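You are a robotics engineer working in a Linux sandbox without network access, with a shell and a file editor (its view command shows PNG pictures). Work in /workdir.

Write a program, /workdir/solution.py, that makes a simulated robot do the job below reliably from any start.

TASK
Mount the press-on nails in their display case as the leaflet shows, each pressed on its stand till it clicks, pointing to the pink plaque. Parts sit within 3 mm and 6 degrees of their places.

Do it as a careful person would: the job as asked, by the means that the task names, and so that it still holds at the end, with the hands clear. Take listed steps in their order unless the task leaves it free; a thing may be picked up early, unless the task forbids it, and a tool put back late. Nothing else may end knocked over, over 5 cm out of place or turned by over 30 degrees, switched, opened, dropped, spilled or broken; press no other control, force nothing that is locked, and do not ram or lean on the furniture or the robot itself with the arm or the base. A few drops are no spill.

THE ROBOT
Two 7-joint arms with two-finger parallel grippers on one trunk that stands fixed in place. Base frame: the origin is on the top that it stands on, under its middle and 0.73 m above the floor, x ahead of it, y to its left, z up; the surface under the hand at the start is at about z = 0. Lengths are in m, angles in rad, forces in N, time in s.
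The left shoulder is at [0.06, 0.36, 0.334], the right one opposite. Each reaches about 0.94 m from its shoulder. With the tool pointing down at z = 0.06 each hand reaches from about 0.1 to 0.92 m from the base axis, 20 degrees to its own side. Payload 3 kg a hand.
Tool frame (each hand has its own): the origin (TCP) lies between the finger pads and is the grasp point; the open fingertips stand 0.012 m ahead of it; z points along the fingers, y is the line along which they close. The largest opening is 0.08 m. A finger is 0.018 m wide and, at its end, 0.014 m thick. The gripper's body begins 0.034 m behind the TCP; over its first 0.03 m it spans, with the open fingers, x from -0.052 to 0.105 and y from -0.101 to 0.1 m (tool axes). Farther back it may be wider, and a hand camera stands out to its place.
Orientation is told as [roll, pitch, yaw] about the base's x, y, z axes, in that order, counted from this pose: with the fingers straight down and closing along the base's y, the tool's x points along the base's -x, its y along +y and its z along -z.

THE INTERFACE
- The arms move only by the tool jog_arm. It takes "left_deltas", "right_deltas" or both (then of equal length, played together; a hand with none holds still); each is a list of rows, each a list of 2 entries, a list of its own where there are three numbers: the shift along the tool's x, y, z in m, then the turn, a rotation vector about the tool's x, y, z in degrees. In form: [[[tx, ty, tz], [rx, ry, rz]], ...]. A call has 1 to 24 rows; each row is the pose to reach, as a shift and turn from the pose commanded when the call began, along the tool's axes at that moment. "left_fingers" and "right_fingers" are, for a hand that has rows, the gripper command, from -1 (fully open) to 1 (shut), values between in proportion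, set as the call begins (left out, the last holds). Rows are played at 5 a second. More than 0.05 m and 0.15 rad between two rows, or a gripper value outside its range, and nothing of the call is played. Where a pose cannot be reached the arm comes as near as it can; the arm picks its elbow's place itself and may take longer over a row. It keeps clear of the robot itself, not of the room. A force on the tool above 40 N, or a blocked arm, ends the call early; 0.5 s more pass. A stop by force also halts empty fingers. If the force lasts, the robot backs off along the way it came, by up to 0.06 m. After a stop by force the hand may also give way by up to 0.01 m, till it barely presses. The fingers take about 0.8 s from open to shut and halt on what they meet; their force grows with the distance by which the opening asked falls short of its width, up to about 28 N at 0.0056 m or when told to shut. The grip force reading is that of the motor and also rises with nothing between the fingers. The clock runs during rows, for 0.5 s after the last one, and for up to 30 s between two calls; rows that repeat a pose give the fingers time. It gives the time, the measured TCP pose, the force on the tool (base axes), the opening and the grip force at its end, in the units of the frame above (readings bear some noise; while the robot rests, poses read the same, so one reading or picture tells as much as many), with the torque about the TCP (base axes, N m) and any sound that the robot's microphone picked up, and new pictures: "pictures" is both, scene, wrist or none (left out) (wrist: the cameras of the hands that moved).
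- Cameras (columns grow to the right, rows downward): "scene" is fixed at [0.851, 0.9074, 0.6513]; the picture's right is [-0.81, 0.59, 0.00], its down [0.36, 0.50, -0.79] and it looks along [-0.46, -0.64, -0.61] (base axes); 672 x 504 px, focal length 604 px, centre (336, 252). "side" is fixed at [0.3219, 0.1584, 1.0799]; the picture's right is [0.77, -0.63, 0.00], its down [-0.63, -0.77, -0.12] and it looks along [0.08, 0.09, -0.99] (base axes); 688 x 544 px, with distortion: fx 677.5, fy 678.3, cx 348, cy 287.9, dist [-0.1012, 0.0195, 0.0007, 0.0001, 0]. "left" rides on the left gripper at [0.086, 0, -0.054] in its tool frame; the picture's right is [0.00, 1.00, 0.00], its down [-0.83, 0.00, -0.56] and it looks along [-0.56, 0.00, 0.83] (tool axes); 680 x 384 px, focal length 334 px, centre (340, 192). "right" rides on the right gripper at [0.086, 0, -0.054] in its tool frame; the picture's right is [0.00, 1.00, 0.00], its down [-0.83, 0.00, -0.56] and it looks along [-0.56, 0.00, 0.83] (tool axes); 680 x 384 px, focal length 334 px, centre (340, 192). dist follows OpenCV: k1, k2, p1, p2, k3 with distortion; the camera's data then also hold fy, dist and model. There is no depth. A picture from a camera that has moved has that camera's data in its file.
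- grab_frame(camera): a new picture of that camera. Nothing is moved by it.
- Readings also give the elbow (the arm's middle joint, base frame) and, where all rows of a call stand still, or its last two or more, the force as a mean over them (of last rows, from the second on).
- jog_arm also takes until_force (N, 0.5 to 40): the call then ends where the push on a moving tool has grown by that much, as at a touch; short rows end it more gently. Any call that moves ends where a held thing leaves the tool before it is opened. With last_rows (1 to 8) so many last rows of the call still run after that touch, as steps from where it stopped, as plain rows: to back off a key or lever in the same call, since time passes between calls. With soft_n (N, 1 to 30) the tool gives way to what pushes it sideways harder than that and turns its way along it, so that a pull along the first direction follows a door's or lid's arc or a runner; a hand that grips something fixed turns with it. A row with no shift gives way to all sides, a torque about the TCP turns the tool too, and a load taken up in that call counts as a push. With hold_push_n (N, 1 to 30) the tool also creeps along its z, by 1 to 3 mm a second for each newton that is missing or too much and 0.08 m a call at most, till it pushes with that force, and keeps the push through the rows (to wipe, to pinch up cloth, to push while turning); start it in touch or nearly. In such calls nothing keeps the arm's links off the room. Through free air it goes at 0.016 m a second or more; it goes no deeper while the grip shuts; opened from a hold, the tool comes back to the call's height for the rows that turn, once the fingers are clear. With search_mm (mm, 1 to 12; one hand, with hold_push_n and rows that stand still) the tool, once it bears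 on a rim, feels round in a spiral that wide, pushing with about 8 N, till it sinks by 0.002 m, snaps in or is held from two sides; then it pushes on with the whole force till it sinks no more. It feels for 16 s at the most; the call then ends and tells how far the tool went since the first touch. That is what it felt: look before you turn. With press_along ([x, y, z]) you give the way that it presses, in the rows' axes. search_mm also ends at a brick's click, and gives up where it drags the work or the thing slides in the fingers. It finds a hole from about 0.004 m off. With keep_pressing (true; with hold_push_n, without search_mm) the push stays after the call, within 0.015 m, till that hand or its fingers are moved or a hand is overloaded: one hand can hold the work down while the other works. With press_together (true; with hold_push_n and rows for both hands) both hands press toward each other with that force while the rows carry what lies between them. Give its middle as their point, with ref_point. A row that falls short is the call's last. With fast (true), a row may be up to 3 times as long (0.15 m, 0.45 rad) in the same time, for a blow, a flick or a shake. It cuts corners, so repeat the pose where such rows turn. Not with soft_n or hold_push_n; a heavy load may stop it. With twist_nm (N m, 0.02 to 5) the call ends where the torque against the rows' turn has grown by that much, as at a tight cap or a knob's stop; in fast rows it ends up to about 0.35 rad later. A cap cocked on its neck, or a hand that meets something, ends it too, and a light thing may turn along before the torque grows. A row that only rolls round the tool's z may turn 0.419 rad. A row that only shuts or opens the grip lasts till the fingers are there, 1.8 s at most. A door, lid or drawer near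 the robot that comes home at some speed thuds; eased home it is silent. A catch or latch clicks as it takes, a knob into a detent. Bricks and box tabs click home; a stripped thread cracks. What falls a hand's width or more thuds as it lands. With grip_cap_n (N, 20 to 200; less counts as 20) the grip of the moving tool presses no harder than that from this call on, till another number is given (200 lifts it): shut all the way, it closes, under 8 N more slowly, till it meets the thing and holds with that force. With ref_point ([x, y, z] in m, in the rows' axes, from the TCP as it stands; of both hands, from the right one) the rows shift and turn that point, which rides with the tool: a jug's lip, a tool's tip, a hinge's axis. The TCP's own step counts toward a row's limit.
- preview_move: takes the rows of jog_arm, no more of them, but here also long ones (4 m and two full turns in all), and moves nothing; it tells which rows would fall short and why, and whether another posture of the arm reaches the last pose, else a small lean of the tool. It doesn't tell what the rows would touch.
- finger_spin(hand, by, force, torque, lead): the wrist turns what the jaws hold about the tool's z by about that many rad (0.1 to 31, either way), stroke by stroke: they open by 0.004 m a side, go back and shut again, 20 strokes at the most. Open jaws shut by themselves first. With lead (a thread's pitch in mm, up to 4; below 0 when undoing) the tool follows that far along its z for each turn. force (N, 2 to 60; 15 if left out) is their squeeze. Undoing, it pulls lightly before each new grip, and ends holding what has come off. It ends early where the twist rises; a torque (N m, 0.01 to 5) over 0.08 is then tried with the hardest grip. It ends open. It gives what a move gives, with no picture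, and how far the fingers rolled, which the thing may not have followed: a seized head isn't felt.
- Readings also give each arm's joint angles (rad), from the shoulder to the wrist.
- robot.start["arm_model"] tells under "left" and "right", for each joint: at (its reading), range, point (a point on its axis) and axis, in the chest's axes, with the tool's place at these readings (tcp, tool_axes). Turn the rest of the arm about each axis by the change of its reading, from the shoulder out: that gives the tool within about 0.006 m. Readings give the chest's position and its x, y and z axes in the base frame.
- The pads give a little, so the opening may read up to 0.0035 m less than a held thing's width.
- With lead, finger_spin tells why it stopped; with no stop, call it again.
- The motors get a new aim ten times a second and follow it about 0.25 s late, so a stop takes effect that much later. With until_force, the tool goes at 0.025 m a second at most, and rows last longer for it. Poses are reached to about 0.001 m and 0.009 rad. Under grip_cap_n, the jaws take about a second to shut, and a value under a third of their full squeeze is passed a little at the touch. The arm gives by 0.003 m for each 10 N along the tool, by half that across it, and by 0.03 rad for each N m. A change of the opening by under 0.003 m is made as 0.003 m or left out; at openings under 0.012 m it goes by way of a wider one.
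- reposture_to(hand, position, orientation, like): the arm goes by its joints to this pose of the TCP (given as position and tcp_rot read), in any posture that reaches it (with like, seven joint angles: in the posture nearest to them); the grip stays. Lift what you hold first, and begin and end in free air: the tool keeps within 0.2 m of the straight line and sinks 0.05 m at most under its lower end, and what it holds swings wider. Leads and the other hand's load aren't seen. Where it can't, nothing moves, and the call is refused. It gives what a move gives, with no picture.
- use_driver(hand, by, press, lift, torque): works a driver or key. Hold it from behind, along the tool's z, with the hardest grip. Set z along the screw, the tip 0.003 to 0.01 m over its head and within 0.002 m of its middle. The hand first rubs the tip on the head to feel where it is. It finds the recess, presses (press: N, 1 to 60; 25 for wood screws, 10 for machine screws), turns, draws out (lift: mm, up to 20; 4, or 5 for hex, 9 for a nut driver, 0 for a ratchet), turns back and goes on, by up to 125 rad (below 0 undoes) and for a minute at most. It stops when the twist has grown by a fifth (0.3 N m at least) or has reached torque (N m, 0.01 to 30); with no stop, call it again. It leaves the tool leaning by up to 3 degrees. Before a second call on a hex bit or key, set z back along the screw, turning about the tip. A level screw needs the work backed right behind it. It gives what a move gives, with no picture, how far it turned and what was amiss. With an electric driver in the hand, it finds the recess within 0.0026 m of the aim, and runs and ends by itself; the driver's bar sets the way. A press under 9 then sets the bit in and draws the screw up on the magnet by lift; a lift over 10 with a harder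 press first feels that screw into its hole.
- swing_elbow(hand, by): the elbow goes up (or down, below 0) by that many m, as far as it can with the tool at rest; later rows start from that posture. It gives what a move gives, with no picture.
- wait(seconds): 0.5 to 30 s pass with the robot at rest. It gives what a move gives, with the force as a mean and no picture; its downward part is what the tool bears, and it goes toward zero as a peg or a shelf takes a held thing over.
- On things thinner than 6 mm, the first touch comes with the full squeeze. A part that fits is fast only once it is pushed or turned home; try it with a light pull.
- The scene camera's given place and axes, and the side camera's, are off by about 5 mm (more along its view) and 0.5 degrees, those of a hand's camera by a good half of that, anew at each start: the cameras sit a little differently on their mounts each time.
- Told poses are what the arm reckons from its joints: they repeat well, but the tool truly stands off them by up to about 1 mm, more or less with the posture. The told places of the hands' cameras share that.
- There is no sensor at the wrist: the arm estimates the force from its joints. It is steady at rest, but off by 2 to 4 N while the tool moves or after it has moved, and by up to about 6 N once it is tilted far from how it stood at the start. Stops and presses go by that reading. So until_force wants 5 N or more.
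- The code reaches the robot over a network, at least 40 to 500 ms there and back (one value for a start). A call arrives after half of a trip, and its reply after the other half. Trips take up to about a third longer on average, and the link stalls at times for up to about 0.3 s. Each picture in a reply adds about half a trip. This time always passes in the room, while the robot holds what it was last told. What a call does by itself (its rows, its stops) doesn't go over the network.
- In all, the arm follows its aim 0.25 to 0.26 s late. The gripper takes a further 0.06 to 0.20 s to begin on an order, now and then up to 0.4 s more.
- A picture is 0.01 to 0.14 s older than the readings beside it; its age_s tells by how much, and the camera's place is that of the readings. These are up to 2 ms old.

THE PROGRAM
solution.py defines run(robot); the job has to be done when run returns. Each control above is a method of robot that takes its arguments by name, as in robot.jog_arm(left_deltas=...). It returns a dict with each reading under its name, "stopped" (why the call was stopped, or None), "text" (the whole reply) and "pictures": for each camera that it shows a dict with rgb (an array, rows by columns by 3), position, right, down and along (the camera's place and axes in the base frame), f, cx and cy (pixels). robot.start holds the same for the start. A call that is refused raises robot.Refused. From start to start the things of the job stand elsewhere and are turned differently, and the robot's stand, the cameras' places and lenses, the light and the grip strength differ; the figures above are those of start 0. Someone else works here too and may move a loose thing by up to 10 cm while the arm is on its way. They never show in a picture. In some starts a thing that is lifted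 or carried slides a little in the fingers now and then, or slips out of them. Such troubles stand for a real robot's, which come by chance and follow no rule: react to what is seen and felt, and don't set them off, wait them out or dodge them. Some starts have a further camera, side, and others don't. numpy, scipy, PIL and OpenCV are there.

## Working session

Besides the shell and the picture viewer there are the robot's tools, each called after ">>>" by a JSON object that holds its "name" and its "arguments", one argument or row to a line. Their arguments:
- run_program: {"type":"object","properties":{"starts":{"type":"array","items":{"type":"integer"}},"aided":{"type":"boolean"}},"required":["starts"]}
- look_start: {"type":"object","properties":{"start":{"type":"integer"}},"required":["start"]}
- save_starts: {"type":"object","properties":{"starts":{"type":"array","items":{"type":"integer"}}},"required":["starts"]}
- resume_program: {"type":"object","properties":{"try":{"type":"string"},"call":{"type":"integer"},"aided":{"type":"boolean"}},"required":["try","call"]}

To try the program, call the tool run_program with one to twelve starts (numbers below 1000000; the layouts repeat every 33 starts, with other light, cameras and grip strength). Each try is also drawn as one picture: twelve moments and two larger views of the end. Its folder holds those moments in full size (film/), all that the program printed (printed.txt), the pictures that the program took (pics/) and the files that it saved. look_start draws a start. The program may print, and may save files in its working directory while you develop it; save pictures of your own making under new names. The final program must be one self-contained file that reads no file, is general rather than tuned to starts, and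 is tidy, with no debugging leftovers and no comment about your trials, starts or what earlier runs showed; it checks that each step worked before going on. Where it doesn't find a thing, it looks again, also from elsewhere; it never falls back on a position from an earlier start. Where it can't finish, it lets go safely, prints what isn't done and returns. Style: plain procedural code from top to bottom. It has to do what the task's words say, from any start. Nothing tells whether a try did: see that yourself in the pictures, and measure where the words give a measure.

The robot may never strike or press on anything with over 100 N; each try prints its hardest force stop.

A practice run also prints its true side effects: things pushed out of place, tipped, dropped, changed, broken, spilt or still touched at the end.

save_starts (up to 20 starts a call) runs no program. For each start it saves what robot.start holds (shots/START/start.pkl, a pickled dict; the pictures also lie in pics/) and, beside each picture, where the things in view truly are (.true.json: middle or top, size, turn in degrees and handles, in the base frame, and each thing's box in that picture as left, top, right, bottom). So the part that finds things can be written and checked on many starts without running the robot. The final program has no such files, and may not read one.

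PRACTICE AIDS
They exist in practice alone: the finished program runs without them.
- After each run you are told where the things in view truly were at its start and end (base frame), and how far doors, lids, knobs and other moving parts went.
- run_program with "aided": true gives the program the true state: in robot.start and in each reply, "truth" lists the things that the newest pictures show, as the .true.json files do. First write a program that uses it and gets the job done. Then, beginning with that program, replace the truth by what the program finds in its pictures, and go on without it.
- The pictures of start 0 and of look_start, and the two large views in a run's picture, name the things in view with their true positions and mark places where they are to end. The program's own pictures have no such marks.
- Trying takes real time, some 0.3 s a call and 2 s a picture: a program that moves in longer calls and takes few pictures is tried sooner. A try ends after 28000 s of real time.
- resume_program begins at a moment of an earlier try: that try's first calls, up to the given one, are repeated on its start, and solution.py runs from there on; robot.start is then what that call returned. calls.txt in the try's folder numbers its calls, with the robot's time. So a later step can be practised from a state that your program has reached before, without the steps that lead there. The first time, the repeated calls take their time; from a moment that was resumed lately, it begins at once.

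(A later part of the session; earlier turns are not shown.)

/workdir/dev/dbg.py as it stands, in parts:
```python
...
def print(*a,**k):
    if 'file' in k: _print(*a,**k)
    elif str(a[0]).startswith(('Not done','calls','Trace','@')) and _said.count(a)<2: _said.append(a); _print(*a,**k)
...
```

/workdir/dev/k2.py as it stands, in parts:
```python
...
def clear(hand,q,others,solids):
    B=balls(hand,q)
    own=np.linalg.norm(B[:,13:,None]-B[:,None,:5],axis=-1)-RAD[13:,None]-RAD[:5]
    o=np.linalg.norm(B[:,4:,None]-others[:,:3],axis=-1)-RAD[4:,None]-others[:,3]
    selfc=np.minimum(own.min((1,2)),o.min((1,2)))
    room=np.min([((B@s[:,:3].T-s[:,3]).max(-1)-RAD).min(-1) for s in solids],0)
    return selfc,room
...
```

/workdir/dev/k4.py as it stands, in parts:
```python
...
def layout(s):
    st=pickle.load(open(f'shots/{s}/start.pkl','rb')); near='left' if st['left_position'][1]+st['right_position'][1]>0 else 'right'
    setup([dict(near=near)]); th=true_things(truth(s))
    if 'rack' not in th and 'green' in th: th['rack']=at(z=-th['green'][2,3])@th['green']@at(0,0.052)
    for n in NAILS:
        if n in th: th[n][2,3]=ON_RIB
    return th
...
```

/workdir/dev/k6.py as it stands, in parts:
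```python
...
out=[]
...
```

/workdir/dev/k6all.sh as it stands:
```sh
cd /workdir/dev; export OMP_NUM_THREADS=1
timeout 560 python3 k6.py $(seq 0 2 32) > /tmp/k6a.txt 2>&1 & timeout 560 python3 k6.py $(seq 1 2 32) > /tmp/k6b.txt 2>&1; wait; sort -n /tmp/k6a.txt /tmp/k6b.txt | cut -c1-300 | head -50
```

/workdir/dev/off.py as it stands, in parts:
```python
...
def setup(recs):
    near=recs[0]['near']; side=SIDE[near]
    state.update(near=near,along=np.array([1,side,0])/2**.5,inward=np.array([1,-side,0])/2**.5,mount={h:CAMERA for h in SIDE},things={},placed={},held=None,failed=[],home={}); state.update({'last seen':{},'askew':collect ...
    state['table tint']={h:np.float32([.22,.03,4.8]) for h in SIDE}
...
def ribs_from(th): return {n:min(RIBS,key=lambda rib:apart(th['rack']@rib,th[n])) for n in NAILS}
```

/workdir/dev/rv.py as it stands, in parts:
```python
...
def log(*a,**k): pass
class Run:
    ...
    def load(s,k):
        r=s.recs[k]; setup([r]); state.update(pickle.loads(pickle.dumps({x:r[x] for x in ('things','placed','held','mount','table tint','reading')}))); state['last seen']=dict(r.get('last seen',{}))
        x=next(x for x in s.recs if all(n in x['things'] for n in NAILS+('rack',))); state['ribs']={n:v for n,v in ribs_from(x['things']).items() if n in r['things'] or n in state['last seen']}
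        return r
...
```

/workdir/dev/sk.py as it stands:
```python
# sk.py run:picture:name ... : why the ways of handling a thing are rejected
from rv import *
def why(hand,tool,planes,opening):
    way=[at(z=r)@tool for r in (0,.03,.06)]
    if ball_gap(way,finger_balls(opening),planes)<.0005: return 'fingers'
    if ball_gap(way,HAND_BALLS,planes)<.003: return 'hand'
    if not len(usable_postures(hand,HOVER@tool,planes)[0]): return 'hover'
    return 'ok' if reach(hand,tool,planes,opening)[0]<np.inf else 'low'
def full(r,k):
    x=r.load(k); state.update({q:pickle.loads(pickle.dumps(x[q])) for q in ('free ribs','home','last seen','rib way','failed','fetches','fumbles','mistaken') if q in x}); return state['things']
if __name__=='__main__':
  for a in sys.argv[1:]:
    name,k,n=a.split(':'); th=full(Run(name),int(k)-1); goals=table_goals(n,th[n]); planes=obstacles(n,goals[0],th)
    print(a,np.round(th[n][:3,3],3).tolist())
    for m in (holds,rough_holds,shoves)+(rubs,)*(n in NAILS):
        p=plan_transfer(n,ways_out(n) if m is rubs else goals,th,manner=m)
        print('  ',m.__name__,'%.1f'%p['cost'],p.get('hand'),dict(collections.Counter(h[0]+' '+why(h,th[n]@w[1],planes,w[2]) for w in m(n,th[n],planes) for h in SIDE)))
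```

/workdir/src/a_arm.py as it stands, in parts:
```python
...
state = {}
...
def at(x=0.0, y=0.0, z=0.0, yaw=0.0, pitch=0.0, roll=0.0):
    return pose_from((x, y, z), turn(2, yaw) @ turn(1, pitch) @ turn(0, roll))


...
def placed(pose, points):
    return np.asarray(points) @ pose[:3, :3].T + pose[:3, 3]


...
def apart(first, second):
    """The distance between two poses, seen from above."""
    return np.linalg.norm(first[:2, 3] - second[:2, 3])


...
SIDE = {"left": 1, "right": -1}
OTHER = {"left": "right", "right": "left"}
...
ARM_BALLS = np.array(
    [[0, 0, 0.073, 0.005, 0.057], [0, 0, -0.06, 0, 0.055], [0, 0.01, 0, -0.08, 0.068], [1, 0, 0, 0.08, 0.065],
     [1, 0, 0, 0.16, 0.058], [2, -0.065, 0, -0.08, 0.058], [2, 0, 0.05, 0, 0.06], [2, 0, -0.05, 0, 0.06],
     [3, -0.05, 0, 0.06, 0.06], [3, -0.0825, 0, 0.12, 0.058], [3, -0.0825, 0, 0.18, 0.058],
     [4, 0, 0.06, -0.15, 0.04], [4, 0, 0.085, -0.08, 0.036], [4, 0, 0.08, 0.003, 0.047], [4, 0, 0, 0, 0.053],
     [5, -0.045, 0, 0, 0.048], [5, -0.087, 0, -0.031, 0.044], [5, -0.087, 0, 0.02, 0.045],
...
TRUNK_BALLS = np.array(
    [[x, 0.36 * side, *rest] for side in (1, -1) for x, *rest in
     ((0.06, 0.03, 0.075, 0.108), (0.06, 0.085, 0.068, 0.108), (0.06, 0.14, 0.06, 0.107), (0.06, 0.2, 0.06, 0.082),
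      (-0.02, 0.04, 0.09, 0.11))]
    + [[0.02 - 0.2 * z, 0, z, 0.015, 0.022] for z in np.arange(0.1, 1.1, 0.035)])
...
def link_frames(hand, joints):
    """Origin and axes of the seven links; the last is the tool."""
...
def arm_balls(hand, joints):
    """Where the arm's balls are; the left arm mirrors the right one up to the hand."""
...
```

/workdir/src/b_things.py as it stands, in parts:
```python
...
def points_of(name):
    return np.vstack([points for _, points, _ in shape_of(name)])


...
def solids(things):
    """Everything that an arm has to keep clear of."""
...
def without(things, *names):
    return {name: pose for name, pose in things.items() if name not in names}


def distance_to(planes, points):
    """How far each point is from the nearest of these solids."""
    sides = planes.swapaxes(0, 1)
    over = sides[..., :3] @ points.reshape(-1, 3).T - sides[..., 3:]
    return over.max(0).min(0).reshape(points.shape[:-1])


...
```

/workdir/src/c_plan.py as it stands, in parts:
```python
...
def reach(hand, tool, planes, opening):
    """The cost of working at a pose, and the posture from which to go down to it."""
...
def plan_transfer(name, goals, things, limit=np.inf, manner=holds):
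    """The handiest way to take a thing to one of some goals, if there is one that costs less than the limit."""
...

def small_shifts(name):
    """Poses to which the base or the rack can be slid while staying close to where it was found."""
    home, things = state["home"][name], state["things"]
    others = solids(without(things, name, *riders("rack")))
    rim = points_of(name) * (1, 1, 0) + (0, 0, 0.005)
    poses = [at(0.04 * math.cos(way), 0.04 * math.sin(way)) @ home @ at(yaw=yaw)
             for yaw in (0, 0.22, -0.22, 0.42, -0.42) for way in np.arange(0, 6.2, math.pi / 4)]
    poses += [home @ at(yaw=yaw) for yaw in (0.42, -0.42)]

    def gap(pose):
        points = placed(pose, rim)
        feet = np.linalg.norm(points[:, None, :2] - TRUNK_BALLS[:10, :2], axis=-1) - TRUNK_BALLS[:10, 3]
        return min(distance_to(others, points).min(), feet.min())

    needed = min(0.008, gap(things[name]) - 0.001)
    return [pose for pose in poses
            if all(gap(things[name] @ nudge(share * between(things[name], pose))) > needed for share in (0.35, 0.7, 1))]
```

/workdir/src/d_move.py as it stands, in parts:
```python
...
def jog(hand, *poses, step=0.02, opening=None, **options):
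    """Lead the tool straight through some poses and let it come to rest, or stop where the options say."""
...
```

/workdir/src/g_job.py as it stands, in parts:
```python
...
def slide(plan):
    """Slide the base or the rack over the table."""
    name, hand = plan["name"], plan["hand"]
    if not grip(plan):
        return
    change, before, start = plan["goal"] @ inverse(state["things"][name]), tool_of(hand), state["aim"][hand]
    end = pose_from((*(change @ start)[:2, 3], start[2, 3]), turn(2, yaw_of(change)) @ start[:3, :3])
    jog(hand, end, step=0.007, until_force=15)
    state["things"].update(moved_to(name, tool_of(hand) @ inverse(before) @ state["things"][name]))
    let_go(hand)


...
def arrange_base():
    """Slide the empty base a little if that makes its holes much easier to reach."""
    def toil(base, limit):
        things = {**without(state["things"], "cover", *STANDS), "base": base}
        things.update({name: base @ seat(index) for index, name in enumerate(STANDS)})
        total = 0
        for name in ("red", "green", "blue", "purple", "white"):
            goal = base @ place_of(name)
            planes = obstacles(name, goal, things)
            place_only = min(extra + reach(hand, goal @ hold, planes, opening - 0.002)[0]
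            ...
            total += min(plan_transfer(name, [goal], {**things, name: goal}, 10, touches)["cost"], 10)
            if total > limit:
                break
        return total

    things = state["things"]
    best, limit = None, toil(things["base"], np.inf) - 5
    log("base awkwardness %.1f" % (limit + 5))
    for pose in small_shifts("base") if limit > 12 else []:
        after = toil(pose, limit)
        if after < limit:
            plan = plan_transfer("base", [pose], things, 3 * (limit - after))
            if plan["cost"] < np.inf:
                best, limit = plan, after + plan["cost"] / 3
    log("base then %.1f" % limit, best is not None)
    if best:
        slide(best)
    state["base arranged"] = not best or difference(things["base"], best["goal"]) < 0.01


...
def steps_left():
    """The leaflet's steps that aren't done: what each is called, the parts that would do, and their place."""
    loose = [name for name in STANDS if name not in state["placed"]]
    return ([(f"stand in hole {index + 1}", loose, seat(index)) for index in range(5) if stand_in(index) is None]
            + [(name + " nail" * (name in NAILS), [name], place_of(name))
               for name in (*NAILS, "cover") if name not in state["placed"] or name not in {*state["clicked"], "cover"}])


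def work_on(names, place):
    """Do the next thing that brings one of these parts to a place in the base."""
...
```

```bash
cd /workdir && cp -r src old/src_ctx13 && cat > /tmp/e.py <<'E'
import sys; sys.path.insert(0,'/workdir/dev'); from ed import *
sub(A,"[[0, 0, 0.073, 0.005, 0.057]","[[0, 0, 0.073, 0.005, 0.066]")
sub(C,'''def small_shifts(name):
    """Poses to which the base or the rack can be slid while staying close to where it was found."""''','''def small_shifts(name, distance=0.04):
    """Poses to which the base or the rack can be slid while staying this close to where it was found."""''')
sub(C,"at(0.04 * math.cos(way), 0.04 * math.sin(way))","at(distance * math.cos(way), distance * math.sin(way))")
sub(G,'''    """Slide the empty base a little if that makes its holes much easier to reach."""''','''    """Slide the empty base a little if that makes its holes much easier to reach; further only if one stays out of reach."""''')
sub(G,'''    for pose in small_shifts("base") if limit > 12 else []:
        after = toil(pose, limit)
        if after < limit:
            plan = plan_transfer("base", [pose], things, 3 * (limit - after))
            if plan["cost"] < np.inf:
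                best, limit = plan, after + plan["cost"] / 3
''','''    for distance, bearable in ((0.04, 12), (0.09, 65)):
        for pose in small_shifts("base", distance) if limit > bearable else []:
            after = toil(pose, limit)
            if after < limit:
                plan = plan_transfer("base", [pose], things, 3 * (limit - after))
                if plan["cost"] < np.inf:
                    best, limit = plan, after + plan["cost"] / 3
''')
sub(G,"jog(hand, end, step=0.007, until_force=15)","jog(hand, end, step=max(0.007, apart(start, end) / 22), until_force=15)")
E
python3 /tmp/e.py; cat dev/k6all.sh; sed -n 1,60p dev/k6.py | cut -c1-220
```

```text
cd /workdir/dev; export OMP_NUM_THREADS=1
timeout 560 python3 k6.py $(seq 0 2 32) > /tmp/k6a.txt 2>&1 & timeout 560 python3 k6.py $(seq 1 2 32) > /tmp/k6b.txt 2>&1; wait; sort -n /tmp/k6a.txt /tmp/k6b.txt | cut -c1-300 | head -50
# offline: walk through the job with the planner only
from k4 import *
def log(*a,**k):
    if a[0].startswith(('make way',)) and a[-1]: out.append('<'+' '.join(str(x) for x in a[1:])+'>')
def lean(plan): l=math.asin((plan['pose']@plan['hold'])[2,0]); return '' if abs(l)<.01 else '/%.2f'%l
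def slide(plan):
    state['things'].update(moved_to(plan['name'],plan['goal'])); out.append('SLIDE %s %s%.1f'%(plan['name'],plan['hand'][0],plan['cost']))
def pick(plan,tries=0):
    n=plan['name']; th=state['things']
    if plan['cost']>4 or n=='cover' and abs(plan['hold'][0,3])>.02: out.append('%s%s%.0f%s%s'%(n[0].upper(),plan['hand'][0],plan['cost'],lean(plan),'@%.2f'%plan['hold'][0,3] if n=='cover' else ''))
    state['held']=dict(plan,tries=tries); return True
def set_down(goals=None): h=state['held']; state['things'][h['name']]=state['last seen'][h['name']]=h['goal']; state['held']=None
def install(name,place): state['placed'][name]=place; state['held']=None; note('base',state['things']['base'])
def press_on(name):
    p=plan_transfer(name,[state['things'][name]],state['things'],manner=touches); state['clicked'].add(name)
    if p['cost']>3 or p['opening']: out.append('press %s %.0f%s'%(name[0],p['cost'],lean(p)+'o'*bool(p['opening']) if 'hold' in p else ''))
look=check_hold=lambda *a:None
import off
for k in 'log slide pick set_down install look check_hold press_on'.split(): setattr(off,k,globals()[k])
out=[]
if __name__=='__main__':
  for s in map(int,sys.argv[1:]):
    th=layout(s); state['things']=th; state['home']=dict(th); state['ribs']=ribs_from(th); out.clear(); t0=time.time(); arrange_base()
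    try:
        for _ in range(50):
            if not steps_left(): break
            work_on(*steps_left()[0][1:])
        else: out.append('!!! LOOP')
    except Trouble as e: out.append('!!! '+str(e))
    print(s,state['near'][0],*out,'%.0fs'%(time.time()-t0),flush=True)
```

```bash
cd /workdir && sed -i "s/if a\[0\].startswith(('make way',)) and a\[-1\]: out.append/if a[0].startswith('base'): out.append(a[0].split()[-1])\n    if a[0].startswith(('make way',)) and a[-1]: out.append/" dev/k6.py && bash dev/k6all.sh | cut -c1-210
```

```text
0 l 94.3 37.0 SLIDE base r1.6 Rr5/-0.30 press r 4o Br5/-0.15 press b 3o <white inf -> 3.9 rack> SLIDE rack r1.1 33s
1 l 12.1 7.1 <stand 1 5.7 -> 2.4 stand 1> <red inf -> 2.4 cover> 47s
2 r 41.8 27.0 SLIDE base l2.2 Br7/0.30 Wl5/-0.30 <green 8.8 -> 3.6 rack> SLIDE rack r0.5 25s
3 l 158.6 59.9 SLIDE base l2.5 Rr7/0.30 press r 7o <blue 10.1 -> 9.1 rack> SLIDE rack l0.4 Br8/-0.42 press b 18/0.25o Wl5/0.30 press w 6o press p 5o press g 3o Cl3/-0.45@-0.03 56s
4 l 122.0 57.7 SLIDE base l3.2 Sl5/0.90 Sl5/0.90 press r 5o <blue 29.5 -> 5.9 rack> SLIDE rack r2.2 Br4/-0.15 press b 5o <white inf -> 21.2 white> Wr13/-0.30 Wl6/0.45 press w 4o press p 4o Gr5/-0.30 press g 5o 
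5 l 47.1 24.7 SLIDE base r3.2 <purple inf -> 3.2 rack> SLIDE rack r1.3 40s
6 l 36.7 17.1 SLIDE base r0.7 Sl4/-0.45 <purple 7.8 -> 2.5 rack> SLIDE rack r0.9 28s
7 l 14.3 9.3 Bl5/-0.30 4s
8 r 12.8 7.8 Sl4/-0.45 <stand 1 10.6 -> 9.5 cover> Sl9/-0.70 96s
9 r 20.0 15.0 Sl6/0.75 Br5/0.15 Wr5/0.15 Cl5/-0.20@-0.09 17s
10 l 10.4 5.4 4s
11 r 27.5 17.0 SLIDE base l0.6 Wr4/0.15 28s
12 l 7.6 2.6 Sl5/0.75 <white inf -> 2.3 rack> SLIDE rack l0.4 9s
13 l 19.7 14.7 <white 7.2 -> 3.2 rack> SLIDE rack r1.4 26s
14 l 22.0 17.0 <blue inf -> 3.1 rack> SLIDE rack r1.2 <purple inf -> 2.6 rack> SLIDE rack r1.2 23s
15 r 24.6 12.3 SLIDE base l0.7 Sl4/-0.45 Sl6/-0.70 Rr4/0.30 65s
16 r 13.7 8.7 <stand 3 16.0 -> 15.5 stand 3> Sl13/1.10 Gr5/0.30 15s
17 l 32.2 19.4 SLIDE base l0.6 <purple inf -> 3.3 rack> SLIDE rack r3.2 32s
18 r 44.0 28.9 SLIDE base l2.8 Sr5/0.75 <red 5.4 -> 4.6 red> <blue 6.8 -> 5.1 blue> Wl4/0.30 Gr5/0.30 34s
19 r 28.7 21.6 SLIDE base l1.2 Br5/0.30 <white 5.4 -> 3.5 rack> SLIDE rack r1.7 25s
20 l 74.2 34.3 SLIDE base l5.9 press r 3o press b 3o press w 3o press p 4o press g 4o 28s
21 r 94.9 36.3 SLIDE base l0.6 <blue 5.5 -> 4.5 blue> <white 10.7 -> 2.8 rack> SLIDE rack r0.4 <purple 21.6 -> 4.1 purple> <green inf -> 6.9 green> press g 3o 37s
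22 r 24.3 17.5 SLIDE base l1.7 Gr4/0.30 23s
23 l 90.2 44.3 SLIDE base r2.5 Rl7/0.45 press r 22/0.45o Bl5/0.30 press b 6o press w 3o 52s
24 l 16.8 11.8 <blue inf -> 2.7 rack> SLIDE rack l1.6 6s
25 l 113.1 40.1 SLIDE base r2.1 Pr5/-0.30 press p 4o <green 7.9 -> 7.5 rack> SLIDE rack l0.0 Gl6/0.45 press g 12o 54s
26 r 80.3 59.5 SLIDE base r22.2 Sl10/1.00 Rr6/0.30 press r 4o <blue 8.5 -> 5.7 blue> press b 3o <white 9.3 -> 7.0 white> press w 3o <purple 16.8 -> 5.3 purple> press p 2o <green 11.1 -> 5.5 green> press g 2o 56
27 l 21.3 13.6 SLIDE base r1.0 Br5/0.30 30s
28 l 51.3 34.7 SLIDE base r6.7 <blue inf -> 4.1 rack> SLIDE rack l1.3 press w 3o press p 2o <green 7.8 -> 4.3 rack> SLIDE rack l0.1 press g 3o Cr2@0.03 44s
29 l 13.8 8.8 <purple 7.1 -> 2.9 rack> SLIDE rack r2.2 4s
30 r 4.7 -0.3 2s
32 l 11.0 6.0 4s
```

```bash
cd /workdir/dev && cat > /tmp/t3.py <<'E'
import sys; sys.path.insert(0,'/workdir/dev')
from sk import *
rows=[]; okrows=[]
for d in sorted(glob.glob('/workdir/runs/0[345]*')):
    if not os.path.exists(d+'/log.txt') or not os.path.exists(d+'/views.pkl') or int(os.path.basename(d)[:3])<38: continue
    recs=pickle.load(open(d+'/views.pkl','rb')); setup(recs); seen=set(); last={}
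    for l in open(d+'/log.txt'):
        m=re.match(r'\d+ (jog_arm|reposture_to) ([lr]) .* w [0-9.]+ (\[[^]]*\])',l)
        if not m: continue
        hand={'l':'left','r':'right'}[m[2]]; q=last[hand]=np.array(eval(m[3]))
        o=OTHER[hand]
        if o not in last: continue
        org,ax=link_frames(o,last[o])[0]
        c=(arm_balls(hand,q)-org)@ax*(1,-SIDE[o],1); D=np.linalg.norm(c-(0,.073,.005),axis=1)-ARM_BALLS[:,4]-.08; i=D.argmin()
        if 'meet the other arm' in l and D[i]<.03: rows.append((os.path.basename(d),i,c[i],D[i]))
        elif D[i]<.014: okrows.append((os.path.basename(d),i,c[i],D[i]))
seen=set()
for tag,R in (('STOP',rows),('ok',sorted(okrows,key=lambda r:r[3]))):
  for n,i,c,D in R:
    key=(tag,int(n.split('start')[1])%33,i,round(D,3) if tag=='STOP' else 0)
    if key in seen: continue
    seen.add(key); print(tag,n,key[1],i,np.round(c,3).tolist(),'%.4f'%D)
E
python3 /tmp/t3.py | head -60
```

```text
STOP 038_start15 15 13 [-0.062, 0.186, 0.004] 0.0013
STOP 038_start9 9 13 [-0.055, 0.186, 0.041] 0.0034
STOP 038_start9 9 13 [-0.046, 0.191, 0.018] 0.0004
STOP 039_start16 16 13 [-0.08, 0.176, 0.003] 0.0038
STOP 039_start26 26 13 [-0.057, 0.189, -0.005] 0.0022
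STOP 039_start26 26 13 [-0.056, 0.182, -0.026] -0.0009
STOP 040_start1010 20 13 [-0.082, 0.174, 0.053] 0.0119
STOP 040_start1016 26 13 [-0.025, 0.199, -0.005] 0.0015
STOP 040_start1016 26 23 [0.027, 0.152, -0.075] 0.0048
STOP 040_start994 4 13 [-0.048, 0.191, 0.034] 0.0040
STOP 040_start994 4 13 [-0.046, 0.191, 0.033] 0.0029
STOP 044_start334 4 13 [-0.027, 0.197, 0.046] 0.0066
STOP 044_start334 4 16 [-0.099, 0.136, 0.007] -0.0067
STOP 044_start334 4 16 [-0.098, 0.138, -0.008] -0.0054
STOP 044_start356 26 23 [0.019, 0.153, -0.08] 0.0072
STOP 045_start367 4 13 [-0.054, 0.19, 0.036] 0.0059
STOP 045_start367 4 13 [-0.05, 0.192, 0.031] 0.0046
STOP 045_start383 20 13 [-0.077, 0.18, 0.043] 0.0104
STOP 045_start391 28 23 [-0.013, 0.151, -0.091] 0.0137
STOP 050_start487 25 23 [-0.007, 0.173, -0.068] 0.0128
ok 044_start334 4 16 [-0.097, 0.138, 0.007] -0.0076
ok 039_start21 21 19 [-0.026, 0.161, -0.052] -0.0033
ok 045_start378 15 13 [-0.07, 0.171, -0.027] -0.0025
ok 040_start1010 20 13 [-0.028, 0.178, -0.057] -0.0019
ok 038_start15 15 17 [0.004, 0.188, -0.039] -0.0018
ok 040_start1016 26 13 [-0.055, 0.186, -0.004] -0.0011
ok 038_start3 3 13 [-0.066, 0.178, -0.021] 0.0000
ok 039_start23 23 13 [-0.098, 0.152, -0.014] 0.0002
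ok 040_start1011 21 17 [-0.08, 0.17, 0.017] 0.0012
ok 040_start1011 21 16 [-0.078, 0.17, -0.011] 0.0018
ok 048_start460 31 13 [0.021, 0.2, -0.005] 0.0024
ok 045_start367 4 13 [-0.075, 0.179, 0.012] 0.0029
ok 038_start7 7 13 [-0.064, 0.179, -0.037] 0.0031
ok 044_start334 4 18 [0.013, 0.192, -0.047] 0.0046
ok 040_start1015 25 13 [-0.067, 0.186, 0.012] 0.0047
ok 047_start430 1 13 [-0.103, 0.155, 0.003] 0.0048
ok 049_start482 20 17 [-0.042, 0.194, -0.018] 0.0048
ok 047_start458 29 13 [-0.099, 0.158, -0.014] 0.0051
ok 047_start442 13 13 [-0.058, 0.191, -0.013] 0.0051
ok 050_start488 26 23 [0.059, 0.148, -0.061] 0.0051
ok 047_start448 19 13 [-0.105, 0.151, -0.011] 0.0051
ok 046_start406 10 13 [-0.042, 0.183, -0.056] 0.0058
ok 051_start497 2 13 [0.003, 0.205, -0.009] 0.0062
ok 044_start358 28 17 [-0.099, 0.159, 0.017] 0.0063
ok 044_start350 20 18 [-0.039, 0.189, -0.047] 0.0063
ok 038_start6 6 13 [-0.119, 0.133, 0.004] 0.0064
ok 044_start334 4 19 [-0.031, 0.166, -0.06] 0.0067
ok 039_start24 24 13 [-0.116, 0.137, -0.014] 0.0068
ok 044_start330 0 13 [-0.052, 0.194, 0.035] 0.0075
ok 049_start479 17 13 [-0.104, 0.154, -0.024] 0.0081
ok 039_start23 23 16 [-0.005, 0.205, 0.013] 0.0082
ok 044_start334 4 17 [0.025, 0.204, 0.017] 0.0088
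ok 047_start438 9 13 [-0.082, 0.181, -0.009] 0.0093
ok 047_start434 5 13 [-0.028, 0.204, 0.032] 0.0097
ok 045_start365 2 16 [-0.064, 0.19, 0.009] 0.0100
ok 048_start464 2 19 [-0.065, 0.16, -0.05] 0.0102
ok 048_start460 31 16 [-0.123, 0.126, 0.02] 0.0103
ok 040_start1016 26 19 [0.009, 0.163, -0.076] 0.0105
ok 044_start358 28 16 [-0.116, 0.139, -0.015] 0.0107
ok 040_start1013 23 17 [0.012, 0.203, -0.035] 0.0112
```

```bash
cd /workdir && sed -i 's/\[\[0, 0, 0.073, 0.005, 0.066\]/[[0, 0, 0.073, 0.014, 0.059]/' src/a_arm.py && cd dev && export OMP_NUM_THREADS=1 && (timeout 560 python3 k6.py 0 3 20 23 26 28 > /tmp/k6a.txt 2>&1 & timeout 560 python3 k6.py 4 9 21 25 31 2 18 > /tmp/k6b.txt 2>&1; wait; sort -n /tmp/k6a.txt /tmp/k6b.txt | cut -c1-240)
```

```text
0 l 92.5 35.0 SLIDE base r1.5 Rr4/-0.30 press r 4o Br4/-0.15 <white inf -> 3.7 rack> SLIDE rack r1.1 33s
2 r 38.4 25.4 SLIDE base l2.0 Br7/0.30 <green 8.8 -> 3.3 rack> SLIDE rack r0.5 23s
3 l 158.4 56.3 SLIDE base l2.5 Rr5/0.30 press r 6o <blue 10.1 -> 8.5 rack> SLIDE rack l0.4 Br7/-0.42 press b 16/0.25o Wl5/0.30 press w 6o press p 5o press g 3o Cl3/-0.45@-0.03 56s
4 l 117.1 54.7 SLIDE base l3.2 Sl5/0.90 Sl5/0.90 press r 4o <blue 28.4 -> 5.5 rack> SLIDE rack r2.2 press b 4o <white inf -> 19.8 white> Wr13/-0.30 Wr4/0.15 press w 4o press p 4o Gr4/-0.30 press g 4o Cl4/-0.45@-0.06 45s
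9 r 19.7 14.7 Sl6/0.75 Br5/0.15 Wr5/0.15 Cl5/-0.20@-0.09 19s
18 r 40.3 28.5 SLIDE base l2.5 Sr5/0.75 <red 5.4 -> 4.5 red> <blue 6.8 -> 5.0 blue> Wl4/0.30 Gr5/0.30 30s
20 l 67.3 31.9 SLIDE base l5.5 press r 3o press b 3o press w 3o press p 4o press g 4o 31s
21 r 94.3 35.8 SLIDE base l0.6 <blue 5.5 -> 4.5 blue> <white 10.5 -> 2.6 rack> SLIDE rack r0.4 <purple 15.5 -> 4.1 purple> <green inf -> 6.8 green> press g 3o 38s
23 l 84.7 41.8 SLIDE base r2.3 Rl7/0.45 press r 21/0.25o Bl5/0.30 press b 5o press w 3o 51s
25 l 90.9 35.2 SLIDE base r1.8 press p 3o <green 7.8 -> 7.4 rack> SLIDE rack l0.0 Gl6/0.45 press g 7o 53s
26 r 77.9 52.8 SLIDE base l9.2 Sl10/1.00 <red 6.3 -> 5.9 red> press r 4o <blue 8.5 -> 5.3 blue> <white 9.3 -> 6.8 white> <purple 16.7 -> 5.2 purple> <green 11.1 -> 5.3 green> 52s
28 l 46.3 31.6 SLIDE base r6.1 <blue inf -> 4.9 rack> SLIDE rack l1.3 Pr4/-0.15 Cr3@0.06 35s
31 r 95.6 42.9 SLIDE base l2.0 <blue 5.2 -> 4.7 blue> <white 7.8 -> 5.3 white> <purple 7.2 -> 5.8 purple> Gr7/0.45 press g 4o 44s
```

```bash
cd /workdir && sed -i 's/\[\[0, 0, 0.073, 0.014, 0.059\]/[[0, 0, 0.073, 0.005, 0.057]/' src/a_arm.py && cd dev && export OMP_NUM_THREADS=1 && (timeout 560 python3 k6.py 23 26 > /tmp/k6a.txt 2>&1 & timeout 560 python3 k6.py 25 31 > /tmp/k6b.txt 2>&1; wait; sort -n /tmp/k6a.txt /tmp/k6b.txt | cut -c1-240)
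```

```text
23 l 84.1 41.5 SLIDE base r2.3 Rl7/0.45 press r 20/0.25o Bl5/0.30 press b 5o press w 3o 48s
25 l 89.7 33.5 SLIDE base r1.8 press p 3o <green 7.8 -> 7.4 rack> SLIDE rack l0.0 Gl6/0.45 press g 6o 48s
26 r 77.3 51.9 SLIDE base l8.9 Sl10/1.00 <red 6.3 -> 5.9 red> press r 3o <blue 8.5 -> 5.2 blue> press b 3o <white 9.3 -> 6.8 white> <purple 16.6 -> 5.1 purple> <green 11.1 -> 5.3 green> 55s
31 r 95.1 42.5 SLIDE base l2.0 <blue 5.2 -> 4.6 blue> <white 7.8 -> 5.3 white> <purple 7.2 -> 5.7 purple> Gr7/0.45 press g 4o 43s
```

```bash
cd /workdir && sed -i 's/\[\[0, 0, 0.073, 0.005, 0.057\]/[[0, 0, 0.073, 0.014, 0.059]/' src/a_arm.py && cd dev && cat > k7.py <<'E'
# as k6, with the base moved by someone: layout:dx:dy
from k6 import *
for a in sys.argv[1:]:
    s,dx,dy=a.split(':'); th=layout(int(s)); th['base']=at(float(dx),float(dy))@th['base']
    state['things']=th; state['home']=dict(th); state['ribs']=ribs_from(th); out.clear(); t0=time.time()
    rim=placed(th['base'],points_of('base')*(1,1,0)+(0,0,.005)); gap=min(distance_to(solids(without(th,'base')),rim).min(),(np.linalg.norm(rim[:,None,:2]-TRUNK_BALLS[:10,:2],axis=-1)-TRUNK_BALLS[:10,3]).min())
    if gap<0.003: print(a,'blocked'); continue
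    arrange_base()
    try:
        for _ in range(50):
            if not steps_left(): break
            work_on(*steps_left()[0][1:])
        else: out.append('!!! LOOP')
    except (Trouble,KeyError) as e: out.append('!!! '+str(e))
    print(a,state['near'][0],'%.0fs'%(time.time()-t0),*out[:3],'...',*out[-2:],flush=True)
E
export OMP_NUM_THREADS=1; (timeout 570 python3 k7.py 3:-.049:.087 4:-.07:.07 4:-.07:-.05 23:-.07:.07 26:-.07:-.07 31:-.07:-.07 0:-.07:.07 > /tmp/k6a.txt 2>&1 & timeout 570 python3 k7.py 3:-.04:.02 4:-.05:0 25:-.07:0 21:-.06:0 20:-.06:0 31:-.05:0 0:-.05:0 > /tmp/k6b.txt 2>&1; wait; cat /tmp/k6a.txt /tmp/k6b.txt | cut -c1-200)
```

```text
3:-.049:.087 l 72s 148.8 34.1 SLIDE base l2.0 ... SLIDE rack l0.4 press w 3o
4:-.07:.07 blocked
4:-.07:-.05 blocked
23:-.07:.07 l 73s 170.0 57.5 SLIDE base r3.8 ... press g 2o Cr3/-0.45@-0.03
26:-.07:-.07 blocked
31:-.07:-.07 r 63s 165.5 78.4 SLIDE base l11.3 ... press g 21/0.45 Cl3/-0.20@-0.03
0:-.07:.07 l 63s 162.8 74.8 SLIDE base r2.4 ... press p 3o Cr3/0.25@0.03
3:-.04:.02 blocked
4:-.05:0 blocked
25:-.07:0 blocked
21:-.06:0 r 40s 122.0 57.4 SLIDE base l1.9 ... Gl4/-0.30 press g 4o
20:-.06:0 blocked
31:-.05:0 blocked
0:-.05:0 blocked
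```

```bash
cd /workdir && n=$(grep -n "was stopped on its way" runs/050_start490/log.txt | head -1 | cut -d: -f1); sed -n "$((n-9)),$((n+12))p" runs/050_start490/log.txt | sed -E "s/'like': \[[^]]*\]//; s/ w ([0-9.]+) \[[^]]*\]/ w \1/" | cut -c1-230
```

```text
485 jog_arm r {'right_deltas': (9, [[0.0006, 0.0, 0.0346], [-0.006, -0.0797, 0.0451]]), 'until_force': 12} -> 961.4 [0.4614, 0.1325, 0.0567] [0.002, -0.002, 0.768] F [0.6, 2.6, 2.9] w 0.0756 []
# before grip [-0.1 -0.4 0.1 mm 0.1 0.0 -0.2 deg]
486 jog_arm r {'right_deltas': (2, [[0.0, 0.0, 0.0], [0.0, 0.0, 0.0]]), 'right_fingers': 1.0} -> 963.4 [0.4612, 0.1324, 0.0567] [0.002, 0.0, 0.768] F [0.3, 2.2, 2.8] w 0.054 []
# after grip [-0.3 -0.4 0.1 mm 0.1 -0.1 -0.2 deg] 0.054 asked 0 holds
487 jog_arm r {'right_deltas': (5, [[-0.0, 0.0, -0.012], [0.0, 0.0, 0.0]])} -> 965.2 [0.4615, 0.1317, 0.0686] [0.002, 0.004, 0.768] F [-0.8, 1.9, -2.2] w 0.054 []
488 jog_arm r {'right_deltas': (5, [[-0.0001, 0.0, -0.078], [0.0, 0.0, 0.0]])} -> 967.0 [0.4618, 0.1319, 0.1465] [0.002, 0.004, 0.768] F [-0.3, 0.6, -1.5] w 0.054 []
489 jog_arm r {'right_deltas': (2, [[-0.0, 0.0, -0.0134], [0.0, 0.0, 0.0]])} -> 968.2 [0.4612, 0.1325, 0.1597] [0.002, 0.004, 0.768] F [0.0, 1.8, -3.4] w 0.054 []
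# carry cost 0.7
490 reposture_to r {'position': [0.231, 0.221, 0.161], } -> 971.8 [0.2899, 0.2096, 0.1661] [-0.017, 0.019, 3.002] F [-1.3, 2.1, -0.5] w 0.0595 ['stopped (right hand): the force on the tool passed its limit at 58 N (the readings ar
# TROUBLE cover the right arm was stopped on its way: stopped (right hand): the force on the tool passed its limit at 58 N (the readings are from after the stop); the commanded pose is now the measured one
# carry cost 0.0
491 reposture_to r {'position': [0.414, 0.111, 0.146], } -> 974.9 [0.4137, 0.1116, 0.1459] [0.005, -0.004, 1.29] F [-0.4, 3.6, 1.7] w 0.0 []
# TROUBLE cover the cover slipped out of the fingers
492 reposture_to r {'position': [0.325, 0.185, 0.19], } -> 976.4 [0.3251, 0.1854, 0.1901] [-0.035, -0.079, 1.65] F [0.6, 1.2, 0.6] w 0.0 []
493 reposture_to r {'position': [0.324, -0.32, 0.331], } -> 979.4 [0.3246, -0.3203, 0.3303] [0.009, 0.007, 0.749] F [1.5, 4.2, -0.4] w 0.0 []
494 reposture_to l {'position': [0.501, 0.207, 0.207], } -> 983.0 [0.5009, 0.2062, 0.2073] [0.002, 0.59, -1.046] F [0.2, 2.3, -2.3] w 0.0796 []
495 picture 111 left
496 reposture_to l {'position': [0.416, 0.122, 0.207], } -> 985.0 [0.4158, 0.1218, 0.2073] [0.003, 0.592, -1.044] F [1.2, 0.9, -2.5] w 0.0796 []
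497 picture 112 left
# guesses cover ['0.08', '0.07', '0.07']
# fits cover []
498 reposture_to l {'position': [0.465, 0.511, 0.347], } -> 988.3 [0.4646, 0.5113, 0.3476] [-0.003, 0.591, -0.525] F [-0.3, 1.0, -1.8] w 0.0796 []
```

```bash
cd /workdir
cat src/e_see.py; python3 dev/build.py; awk '{l=length($0); h[int(l/10)*10]++} END{for(k in h) if(k>=100) print k, h[k]}' solution.py | sort -n | tr '\n' ';'; wc -l solution.py; cat dev/build.py
```

```text
# ---------------------------------------------------------------- reading pictures

# A tint lies along a stretch of log(red / green), log(blue / green), and within a range of log brightness,
# all counted from the table top's: from, to, spread, darkest, lightest.
TINTS = {"table": ((-0.025, 0.008), (0.05, -0.02), 0.024, -1.0, 1.5),
         "cover": ((-0.08, 0.012), (-0.14, 0.015), 0.022, -0.8, 0.2),
         "white": ((-0.26, 0.045), (-0.15, -0.085), 0.028, -0.55, 1.5),
         "dark": ((-0.22, 0.02), (-0.1, -0.03), 0.07, -5, -0.9),
         "wood": ((0.0, -0.3), (0.12, -0.5), 0.05, -1.4, 1),
         "gold": ((0.1, -0.8), (0.3, -1.5), 0.13, -2, 1),
         "plaque": ((0.2, 0.08), (0.65, 0.38), 0.06, -1.4, 1),
         "red": ((0.7, -0.05), (2.2, 0.4), 0.13, -2.2, 1),
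         "blue": ((-0.35, 0.35), (-1.2, 1.0), 0.12, -2, 1),
         "purple": ((0.0, 0.35), (0.5, 1.2), 0.09, -2, 1),
         "green": ((-0.45, -0.15), (-1.7, -0.5), 0.1, -2, 1)}


def tint_maps(rgb, hand):
    """For each tint, how likely each pixel is to have it."""
    red, green, blue = np.log(cv2.GaussianBlur(rgb, (0, 0), 0.8) + 4).transpose(2, 0, 1)
    colour = np.stack([red - green, blue - green, (red + green + blue) / 3], -1)
    pink = (np.abs(colour[..., 0] + colour[..., 1] - 0.33) < 0.19) & (colour[..., 1] > -0.15) & (colour[..., 2] > 3.6)
    if pink.mean() > 0.06 and not is_held("cover"):
        state["table tint"][hand] = np.median(colour[pink], 0)
    colour -= state["table tint"][hand]
    likely = {}
    for tint, (start, end, spread, darkest, lightest) in TINTS.items():
        stretch = np.float32(end) - np.float32(start)
        off = colour[..., :2] - np.float32(start)
        off -= (off @ stretch / (stretch @ stretch)).clip(0, 1)[..., None] * stretch
        misfit = (off ** 2).sum(-1) / spread ** 2 + ((colour[..., 2].clip(darkest, lightest) - colour[..., 2]) / 0.12) ** 2
        likely[tint] = (1 + misfit / 6) ** -4
    total = sum(likely.values()) + 0.004
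    likely["pale"] = likely["white"] + likely["dark"] * (colour[..., 2] + 1.6).clip(0, 0.5) * 2
    likely["coolness"] = total * (colour[..., 1] + 0.5 * colour[..., 0])
    likely["rim"] = total * ((cv2.morphologyEx(colour[..., 1], cv2.MORPH_BLACKHAT, np.ones((15, 15))) - 0.04) / 0.08).clip(0, 1)
    return {tint: value / total for tint, value in likely.items()}


def project(view, points):
    """The pixels of some points; far outside the picture for those behind the camera."""
    own = placed(inverse(view["camera"]), points)
    return view["centre"] + view["f"] * own[..., :2] / np.maximum(own[..., 2:], 0.01)


def sample(image, pixels):
    return cv2.remap(image, pixels.astype(np.float32), None, cv2.INTER_LINEAR)


def blank_out(view, points, margin=2):
    """Leave the part of a picture that these points span out of account."""
    ahead = points[placed(inverse(view["camera"]), points)[:, 2] > 0.012]
    if len(ahead) > 2:
        hull = cv2.convexHull(project(view, ahead).round().astype(np.int32))
        cv2.fillConvexPoly(view["open"], hull, 0)
        cv2.polylines(view["open"], [hull], True, 0, 2 * margin)


def nail_white(view):
    """How likely each pixel is to be a nail's white; against the base's cream lining it is told by its cooler shade."""
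    tints, off_base = view["tints"], view["open"].copy()
    if "base" in state["things"]:
        blank_out(dict(view, open=off_base), placed(state["things"]["base"], points_of("base")))
    lining = tints["coolness"][(off_base == 0) & (tints["white"] > 0.5)]
    if len(lining) < 100:
        return tints["pale"]
    return tints["pale"] * ((tints["coolness"] - np.median(lining) - 0.004) / 0.02).clip(np.maximum(off_base, 0.15), 1)


def make_view(picture, hand):
    """A hand's picture with its camera's pose, its tints and the part that the robot doesn't hide."""
    rgb, tool, width = picture["rgb"].astype(np.float32), tool_of(hand), width_of(hand)
    view = {"rgb": rgb, "tool": tool, "width": width, "camera": tool @ state["mount"][hand], "f": picture["f"],
            "centre": np.array([picture["cx"], picture["cy"]]) - 0.5, "tints": tint_maps(rgb, hand),
            "open": np.ones(rgb.shape[:2], np.float32)}
    view["tints"]["snow"] = nail_white(view)
    for side in (1, -1):
        tip = box(0.0176, 0.0146, -0.0056, 0.012, side * (width / 2 + 0.0073))
        root = np.vstack([box(0.021, 0.012, -0.0056, -0.0056, side * (width / 2 + 0.014)),
                          box(0.021, 0.016, -0.03, -0.03, side * (width / 2 + 0.02))])
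        for points in (tip, root):
            blank_out(view, placed(tool, points))
    view["open nearby"] = view["open"].copy()
    others = np.c_[arm_balls(OTHER[hand], joints_of(OTHER[hand])), ARM_BALLS[:, 4]]
    corners = np.vstack([rings((1, 0), (0.7, 0.7), (0.7, -0.7))[::2], [[0, 0, 1]]])
    for ball in np.vstack([TRUNK_BALLS[:, :4], others]):
        blank_out(view, (ball[:3] + ball[3] * corners).clip((-9, -9, 0), 9))
    blank_out(view, MAST_FOOT)
    blank_out(view, MAST_PLATE)
    return view


def outline(view, shape, pose):
    """Points on the shape's plain outline: in its own axes, their outward directions in the picture, their parts."""
    hulls = []
    for _, points, _ in shape:
        pixels = project(view, placed(pose, points))
        corners = cv2.convexHull(pixels.astype(np.float32), returnPoints=False).ravel()
        corners = np.r_[corners, corners[0]]
        sides = np.diff(pixels[corners], axis=0)
        lengths = np.linalg.norm(sides, axis=1) + 1e-9
        hulls.append((points[corners], pixels[corners[:-1]], sides[:, ::-1] * (1, -1) / lengths[:, None], lengths))
    found = []
    for index, ((tint, _, wall), (points, _, normals, lengths)) in enumerate(zip(shape, hulls)):
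        run = np.r_[0, np.cumsum(lengths.clip(0, 100))]
        marks = np.arange(0.5, run[-1], 1 + run[-1] / 300)
        own = np.stack([np.interp(marks, run, points[:, i]) for i in range(3)], 1)
        outward = normals[np.searchsorted(run, marks) - 1]
        pixels = project(view, placed(pose, own))
        plain = ((project(view, placed(pose, own - (0, 0, wall))) - pixels) * outward).sum(1) < 1
        for other, (_, corners, sides, _) in enumerate(hulls):
            if other > index or (other < index and wall >= 0 and shape[other][0] == tint):
                plain &= (pixels @ sides.T - (corners * sides).sum(1)).max(1) > 1
        found.append(np.c_[own, outward, np.full(len(own), index), pixels][plain])
    found = np.vstack(found + [np.full(8, -9)])
    found = found[sample(view["open"], found[None, :, 6:])[0] > 0.99]
    return found[:, :3], found[:, 3:5], found[:, 5].astype(int)


def edges(view, shape, pose, reach):
    """How far outward from the shape's outline the picture's edges lie, in pixels, and how clear they are."""
    own, outward, parts = outline(view, shape, pose)
    if not len(own):
        return own, outward, np.zeros(0), np.zeros(0), np.zeros(0)
    steps = np.arange(-reach - 2, reach + 2.1, 0.5)
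    lines = project(view, placed(pose, own))[:, None] + steps[:, None] * outward[:, None]
    tinted = np.choose(parts[:, None], [sample(view["tints"][tint], lines) for tint, _, _ in shape])
    usable = sample(view["open"], lines)
    drop = (tinted[:, :-8] + tinted[:, 1:-7] - tinted[:, 7:-1] - tinted[:, 8:]) / 2
    agreeing = drop[:, 2 * reach].clip(0, 1)
    if reach > 2:
        drop = drop * usable[:, :-8] * usable[:, 8:] * (1 - 0.6 * (steps[4:-4] / reach) ** 2)
        drop = cv2.GaussianBlur(drop, (5, 1), 0)
        return own, outward, steps[4:-4][drop.argmax(1)], drop.max(1).clip(0, 1), agreeing
    colours = sample(view["rgb"], lines)
    contrast = colours[:, 3:5].mean(1) - colours[:, -5:-3].mean(1)
    slope = np.einsum("nsc,nc->ns", colours[:, 2:-4] - colours[:, 4:-2], contrast).clip(0) ** 2 + 1e-6
    clear = (np.linalg.norm(contrast, axis=1) / (colours.mean((1, 2)) + 10) / 0.5).clip(0, 1)
    return own, outward, slope @ steps[3:-3] / slope.sum(1), clear * (0.3 + 0.7 * agreeing), agreeing


def fit(views, shape, guess, spread, reaches=(12, 8, 5, 3, 3, 2, 2, 2)):
    """Lay a shape on its edges in the pictures; spread is how far it may shift and turn in its own axes."""
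    pose, spread = guess, np.array(spread) + 1e-7
    for reach in reaches:
        slopes, misses, weights = [], [], []
        for view in views:
            own, outward, miss, clear, _ = edges(view, view.get("shape", shape), pose, reach)
            pixels = project(view, placed(pose, own))
            slopes.append(np.stack([((project(view, placed(pose @ nudge(1e-5 * axis), own)) - pixels) * outward).sum(1)
                                    for axis in np.eye(6)], 1) / 1e-5)
            misses.append(miss)
            weights.append(clear)
        slopes, misses, weights = np.vstack(slopes) * spread, np.concatenate(misses), np.concatenate(weights)
        change, scale = np.zeros(6), reach
        for _ in range(8):
            trust = weights / (1 + ((misses - slopes @ change) / scale) ** 2) ** 2 / reach
            change = np.linalg.solve(slopes.T * trust @ slopes + np.eye(6),
                                     slopes.T * trust @ misses - between(guess, pose) / spread)
            scale = max(0.7 * scale, reach / 4)
        pose = pose @ nudge(change * spread)
    return pose


def agreement(views, shape, pose):
    """The share of a shape's outline along which the pictures agree with it."""
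    shares = np.concatenate([edges(view, view.get("shape", shape), pose, 2)[4] for view in views])
    return shares.sum() / (len(shares) + 8)


def calibrate(hand, views):
    """Find from the fingers how the hand's camera sits on its mount."""
    own = [dict(view, camera=state["mount"][hand], shape=finger_pads(view["width"]), open=np.ones_like(view["open"]))
           for view in views]
    back = [dict(view, camera=np.eye(4), shape=[part(tint, placed(inverse(view["camera"]), points))
                                               for tint, points, _ in view["shape"]]) for view in own]
    error = fit(back, None, np.eye(4), [0.003] * 3 + [0.004] * 3, (20, 12, 8, 5, 3, 3, 2, 2, 2))
    state["mount"][hand] = state["mount"][hand] @ inverse(error)
    return agreement(back, None, error)


def hiding(views, *names):
    """Copies of the views in which these things are left out of account."""
    copies = [dict(view, open=view["open"].copy()) for view in views]
    for view in copies:
        for name in set(names) & set(state["things"]):
            points = placed(state["things"][name], points_of(name))
            blank_out(view, np.vstack([points, points * (1, 1, 0)]), 4)
    return copies


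def stencils(shape, pose, cell):
    """For each tint of a shape: its lowest and highest level, and weights that answer to it in a picture from above."""
    parts = [(tint, placed(pose, points)) for tint, points, _ in shape]
    extent = max(np.linalg.norm(points[:, :2], axis=1).max() for _, points in parts)
    rim = int((0.005 + 0.08 * extent) / cell)
    middle = int(extent / cell) + rim + 1
    labels = np.full((2 * middle + 1,) * 2, -1, np.int32)
    tints = list(dict.fromkeys(tint for tint, _ in parts))
    for tint, points in parts:
        hull = cv2.convexHull(((points[:, :2] / cell + middle) * 16).round().astype(np.int32))
        cv2.fillConvexPoly(labels, hull, tints.index(tint), shift=4)
    found = {}
    for index, tint in enumerate(tints):
        inside = labels == index
        around = cv2.dilate(inside.astype(np.uint8), cv2.getStructuringElement(cv2.MORPH_ELLIPSE, (2 * rim + 1,) * 2)) > inside
        heights = next({points[:, 2].min(), points[:, 2].max()} for own, points in parts if own == tint)
        found[tint] = heights, (inside / inside.sum() - around / around.sum()) * math.sqrt(inside.sum())
    total = sum(weights.clip(0).sum() for _, weights in found.values())
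    return {tint: (heights, np.float32(weights / total)) for tint, (heights, weights) in found.items()}


def from_above(views, tint, grid):
    """How much of a tint the views show, on average, at each point of a level grid."""
    total, weight = 0, 0.05
    for view in views:
        pixels = project(view, grid)
        seen = sample(view["open"], pixels)
        total, weight = total + sample(view["tints"][tint], pixels) * seen, weight + seen
    return total / weight


def search(views, shape, posture, middle, radius):
    """The three likeliest poses of a shape near a point, best first, with their scores; posture is how it rests."""
    extent = max(np.linalg.norm(placed(posture, points)[:, :2], axis=1).max() for _, points, _ in shape)
    cell = 0.005 if extent > 0.2 else 0.002
    marks = np.arange(-radius - extent, radius + extent, cell)
    grid = np.stack(np.meshgrid(middle[0] + marks, middle[1] + marks), -1)
    tinted = {tint: np.min([from_above(views, tint, np.insert(grid, 2, height, -1)) for height in heights], 0)
              for tint, (heights, _) in stencils(shape, posture, cell).items()}
    tinted = {tint: cv2.morphologyEx(shares, cv2.MORPH_CLOSE, np.ones((3, 3))) for tint, shares in tinted.items()}
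    yaws = np.linspace(0, 2 * math.pi, 1 if extent < 0.012 else 24 if extent < 0.05 else 72, endpoint=False)
    best, best_yaw = np.full(grid.shape[:2], -1.0), np.zeros(grid.shape[:2])
    for yaw in yaws:
        score = sum(cv2.filter2D(tinted[tint], -1, weights, borderType=cv2.BORDER_CONSTANT)
                    for tint, (_, weights) in stencils(shape, at(yaw=yaw) @ posture, cell).items())
        best_yaw[score > best] = yaw
        best = np.maximum(best, score)
    inward = grid @ state["inward"][:2]
    best[(np.linalg.norm(grid - middle[:2], axis=-1) > radius) | (inward < TABLE_EDGE) | (inward > WALL)] = -1
    found = []
    for _ in range(3):
        peak = np.unravel_index(best.argmax(), best.shape)
        found.append((at(*grid[peak], yaw=best_yaw[peak]) @ posture, best[peak]))
        best[np.linalg.norm(grid - grid[peak], axis=-1) < max(0.02, extent / 3)] = -1
    return found
20 255;30 175;40 150;50 146;60 145;70 125;80 116;90 111;100 82;110 68;120 39;130 9;1914 solution.py
# no arguments: the final program (log lines removed); "dbg ...": with logging
import sys,glob,re
text=''.join(open(p).read() for p in sorted(glob.glob('/workdir/src/*.py')))
if 'dbg' not in sys.argv: text=''.join(l for l in text.splitlines(True) if not re.match(r'\s*log\(',l))
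open('/workdir/solution.py','w').write(text+''.join(open('/workdir/dev/%s.py'%a).read() for a in sys.argv[1:]))
```

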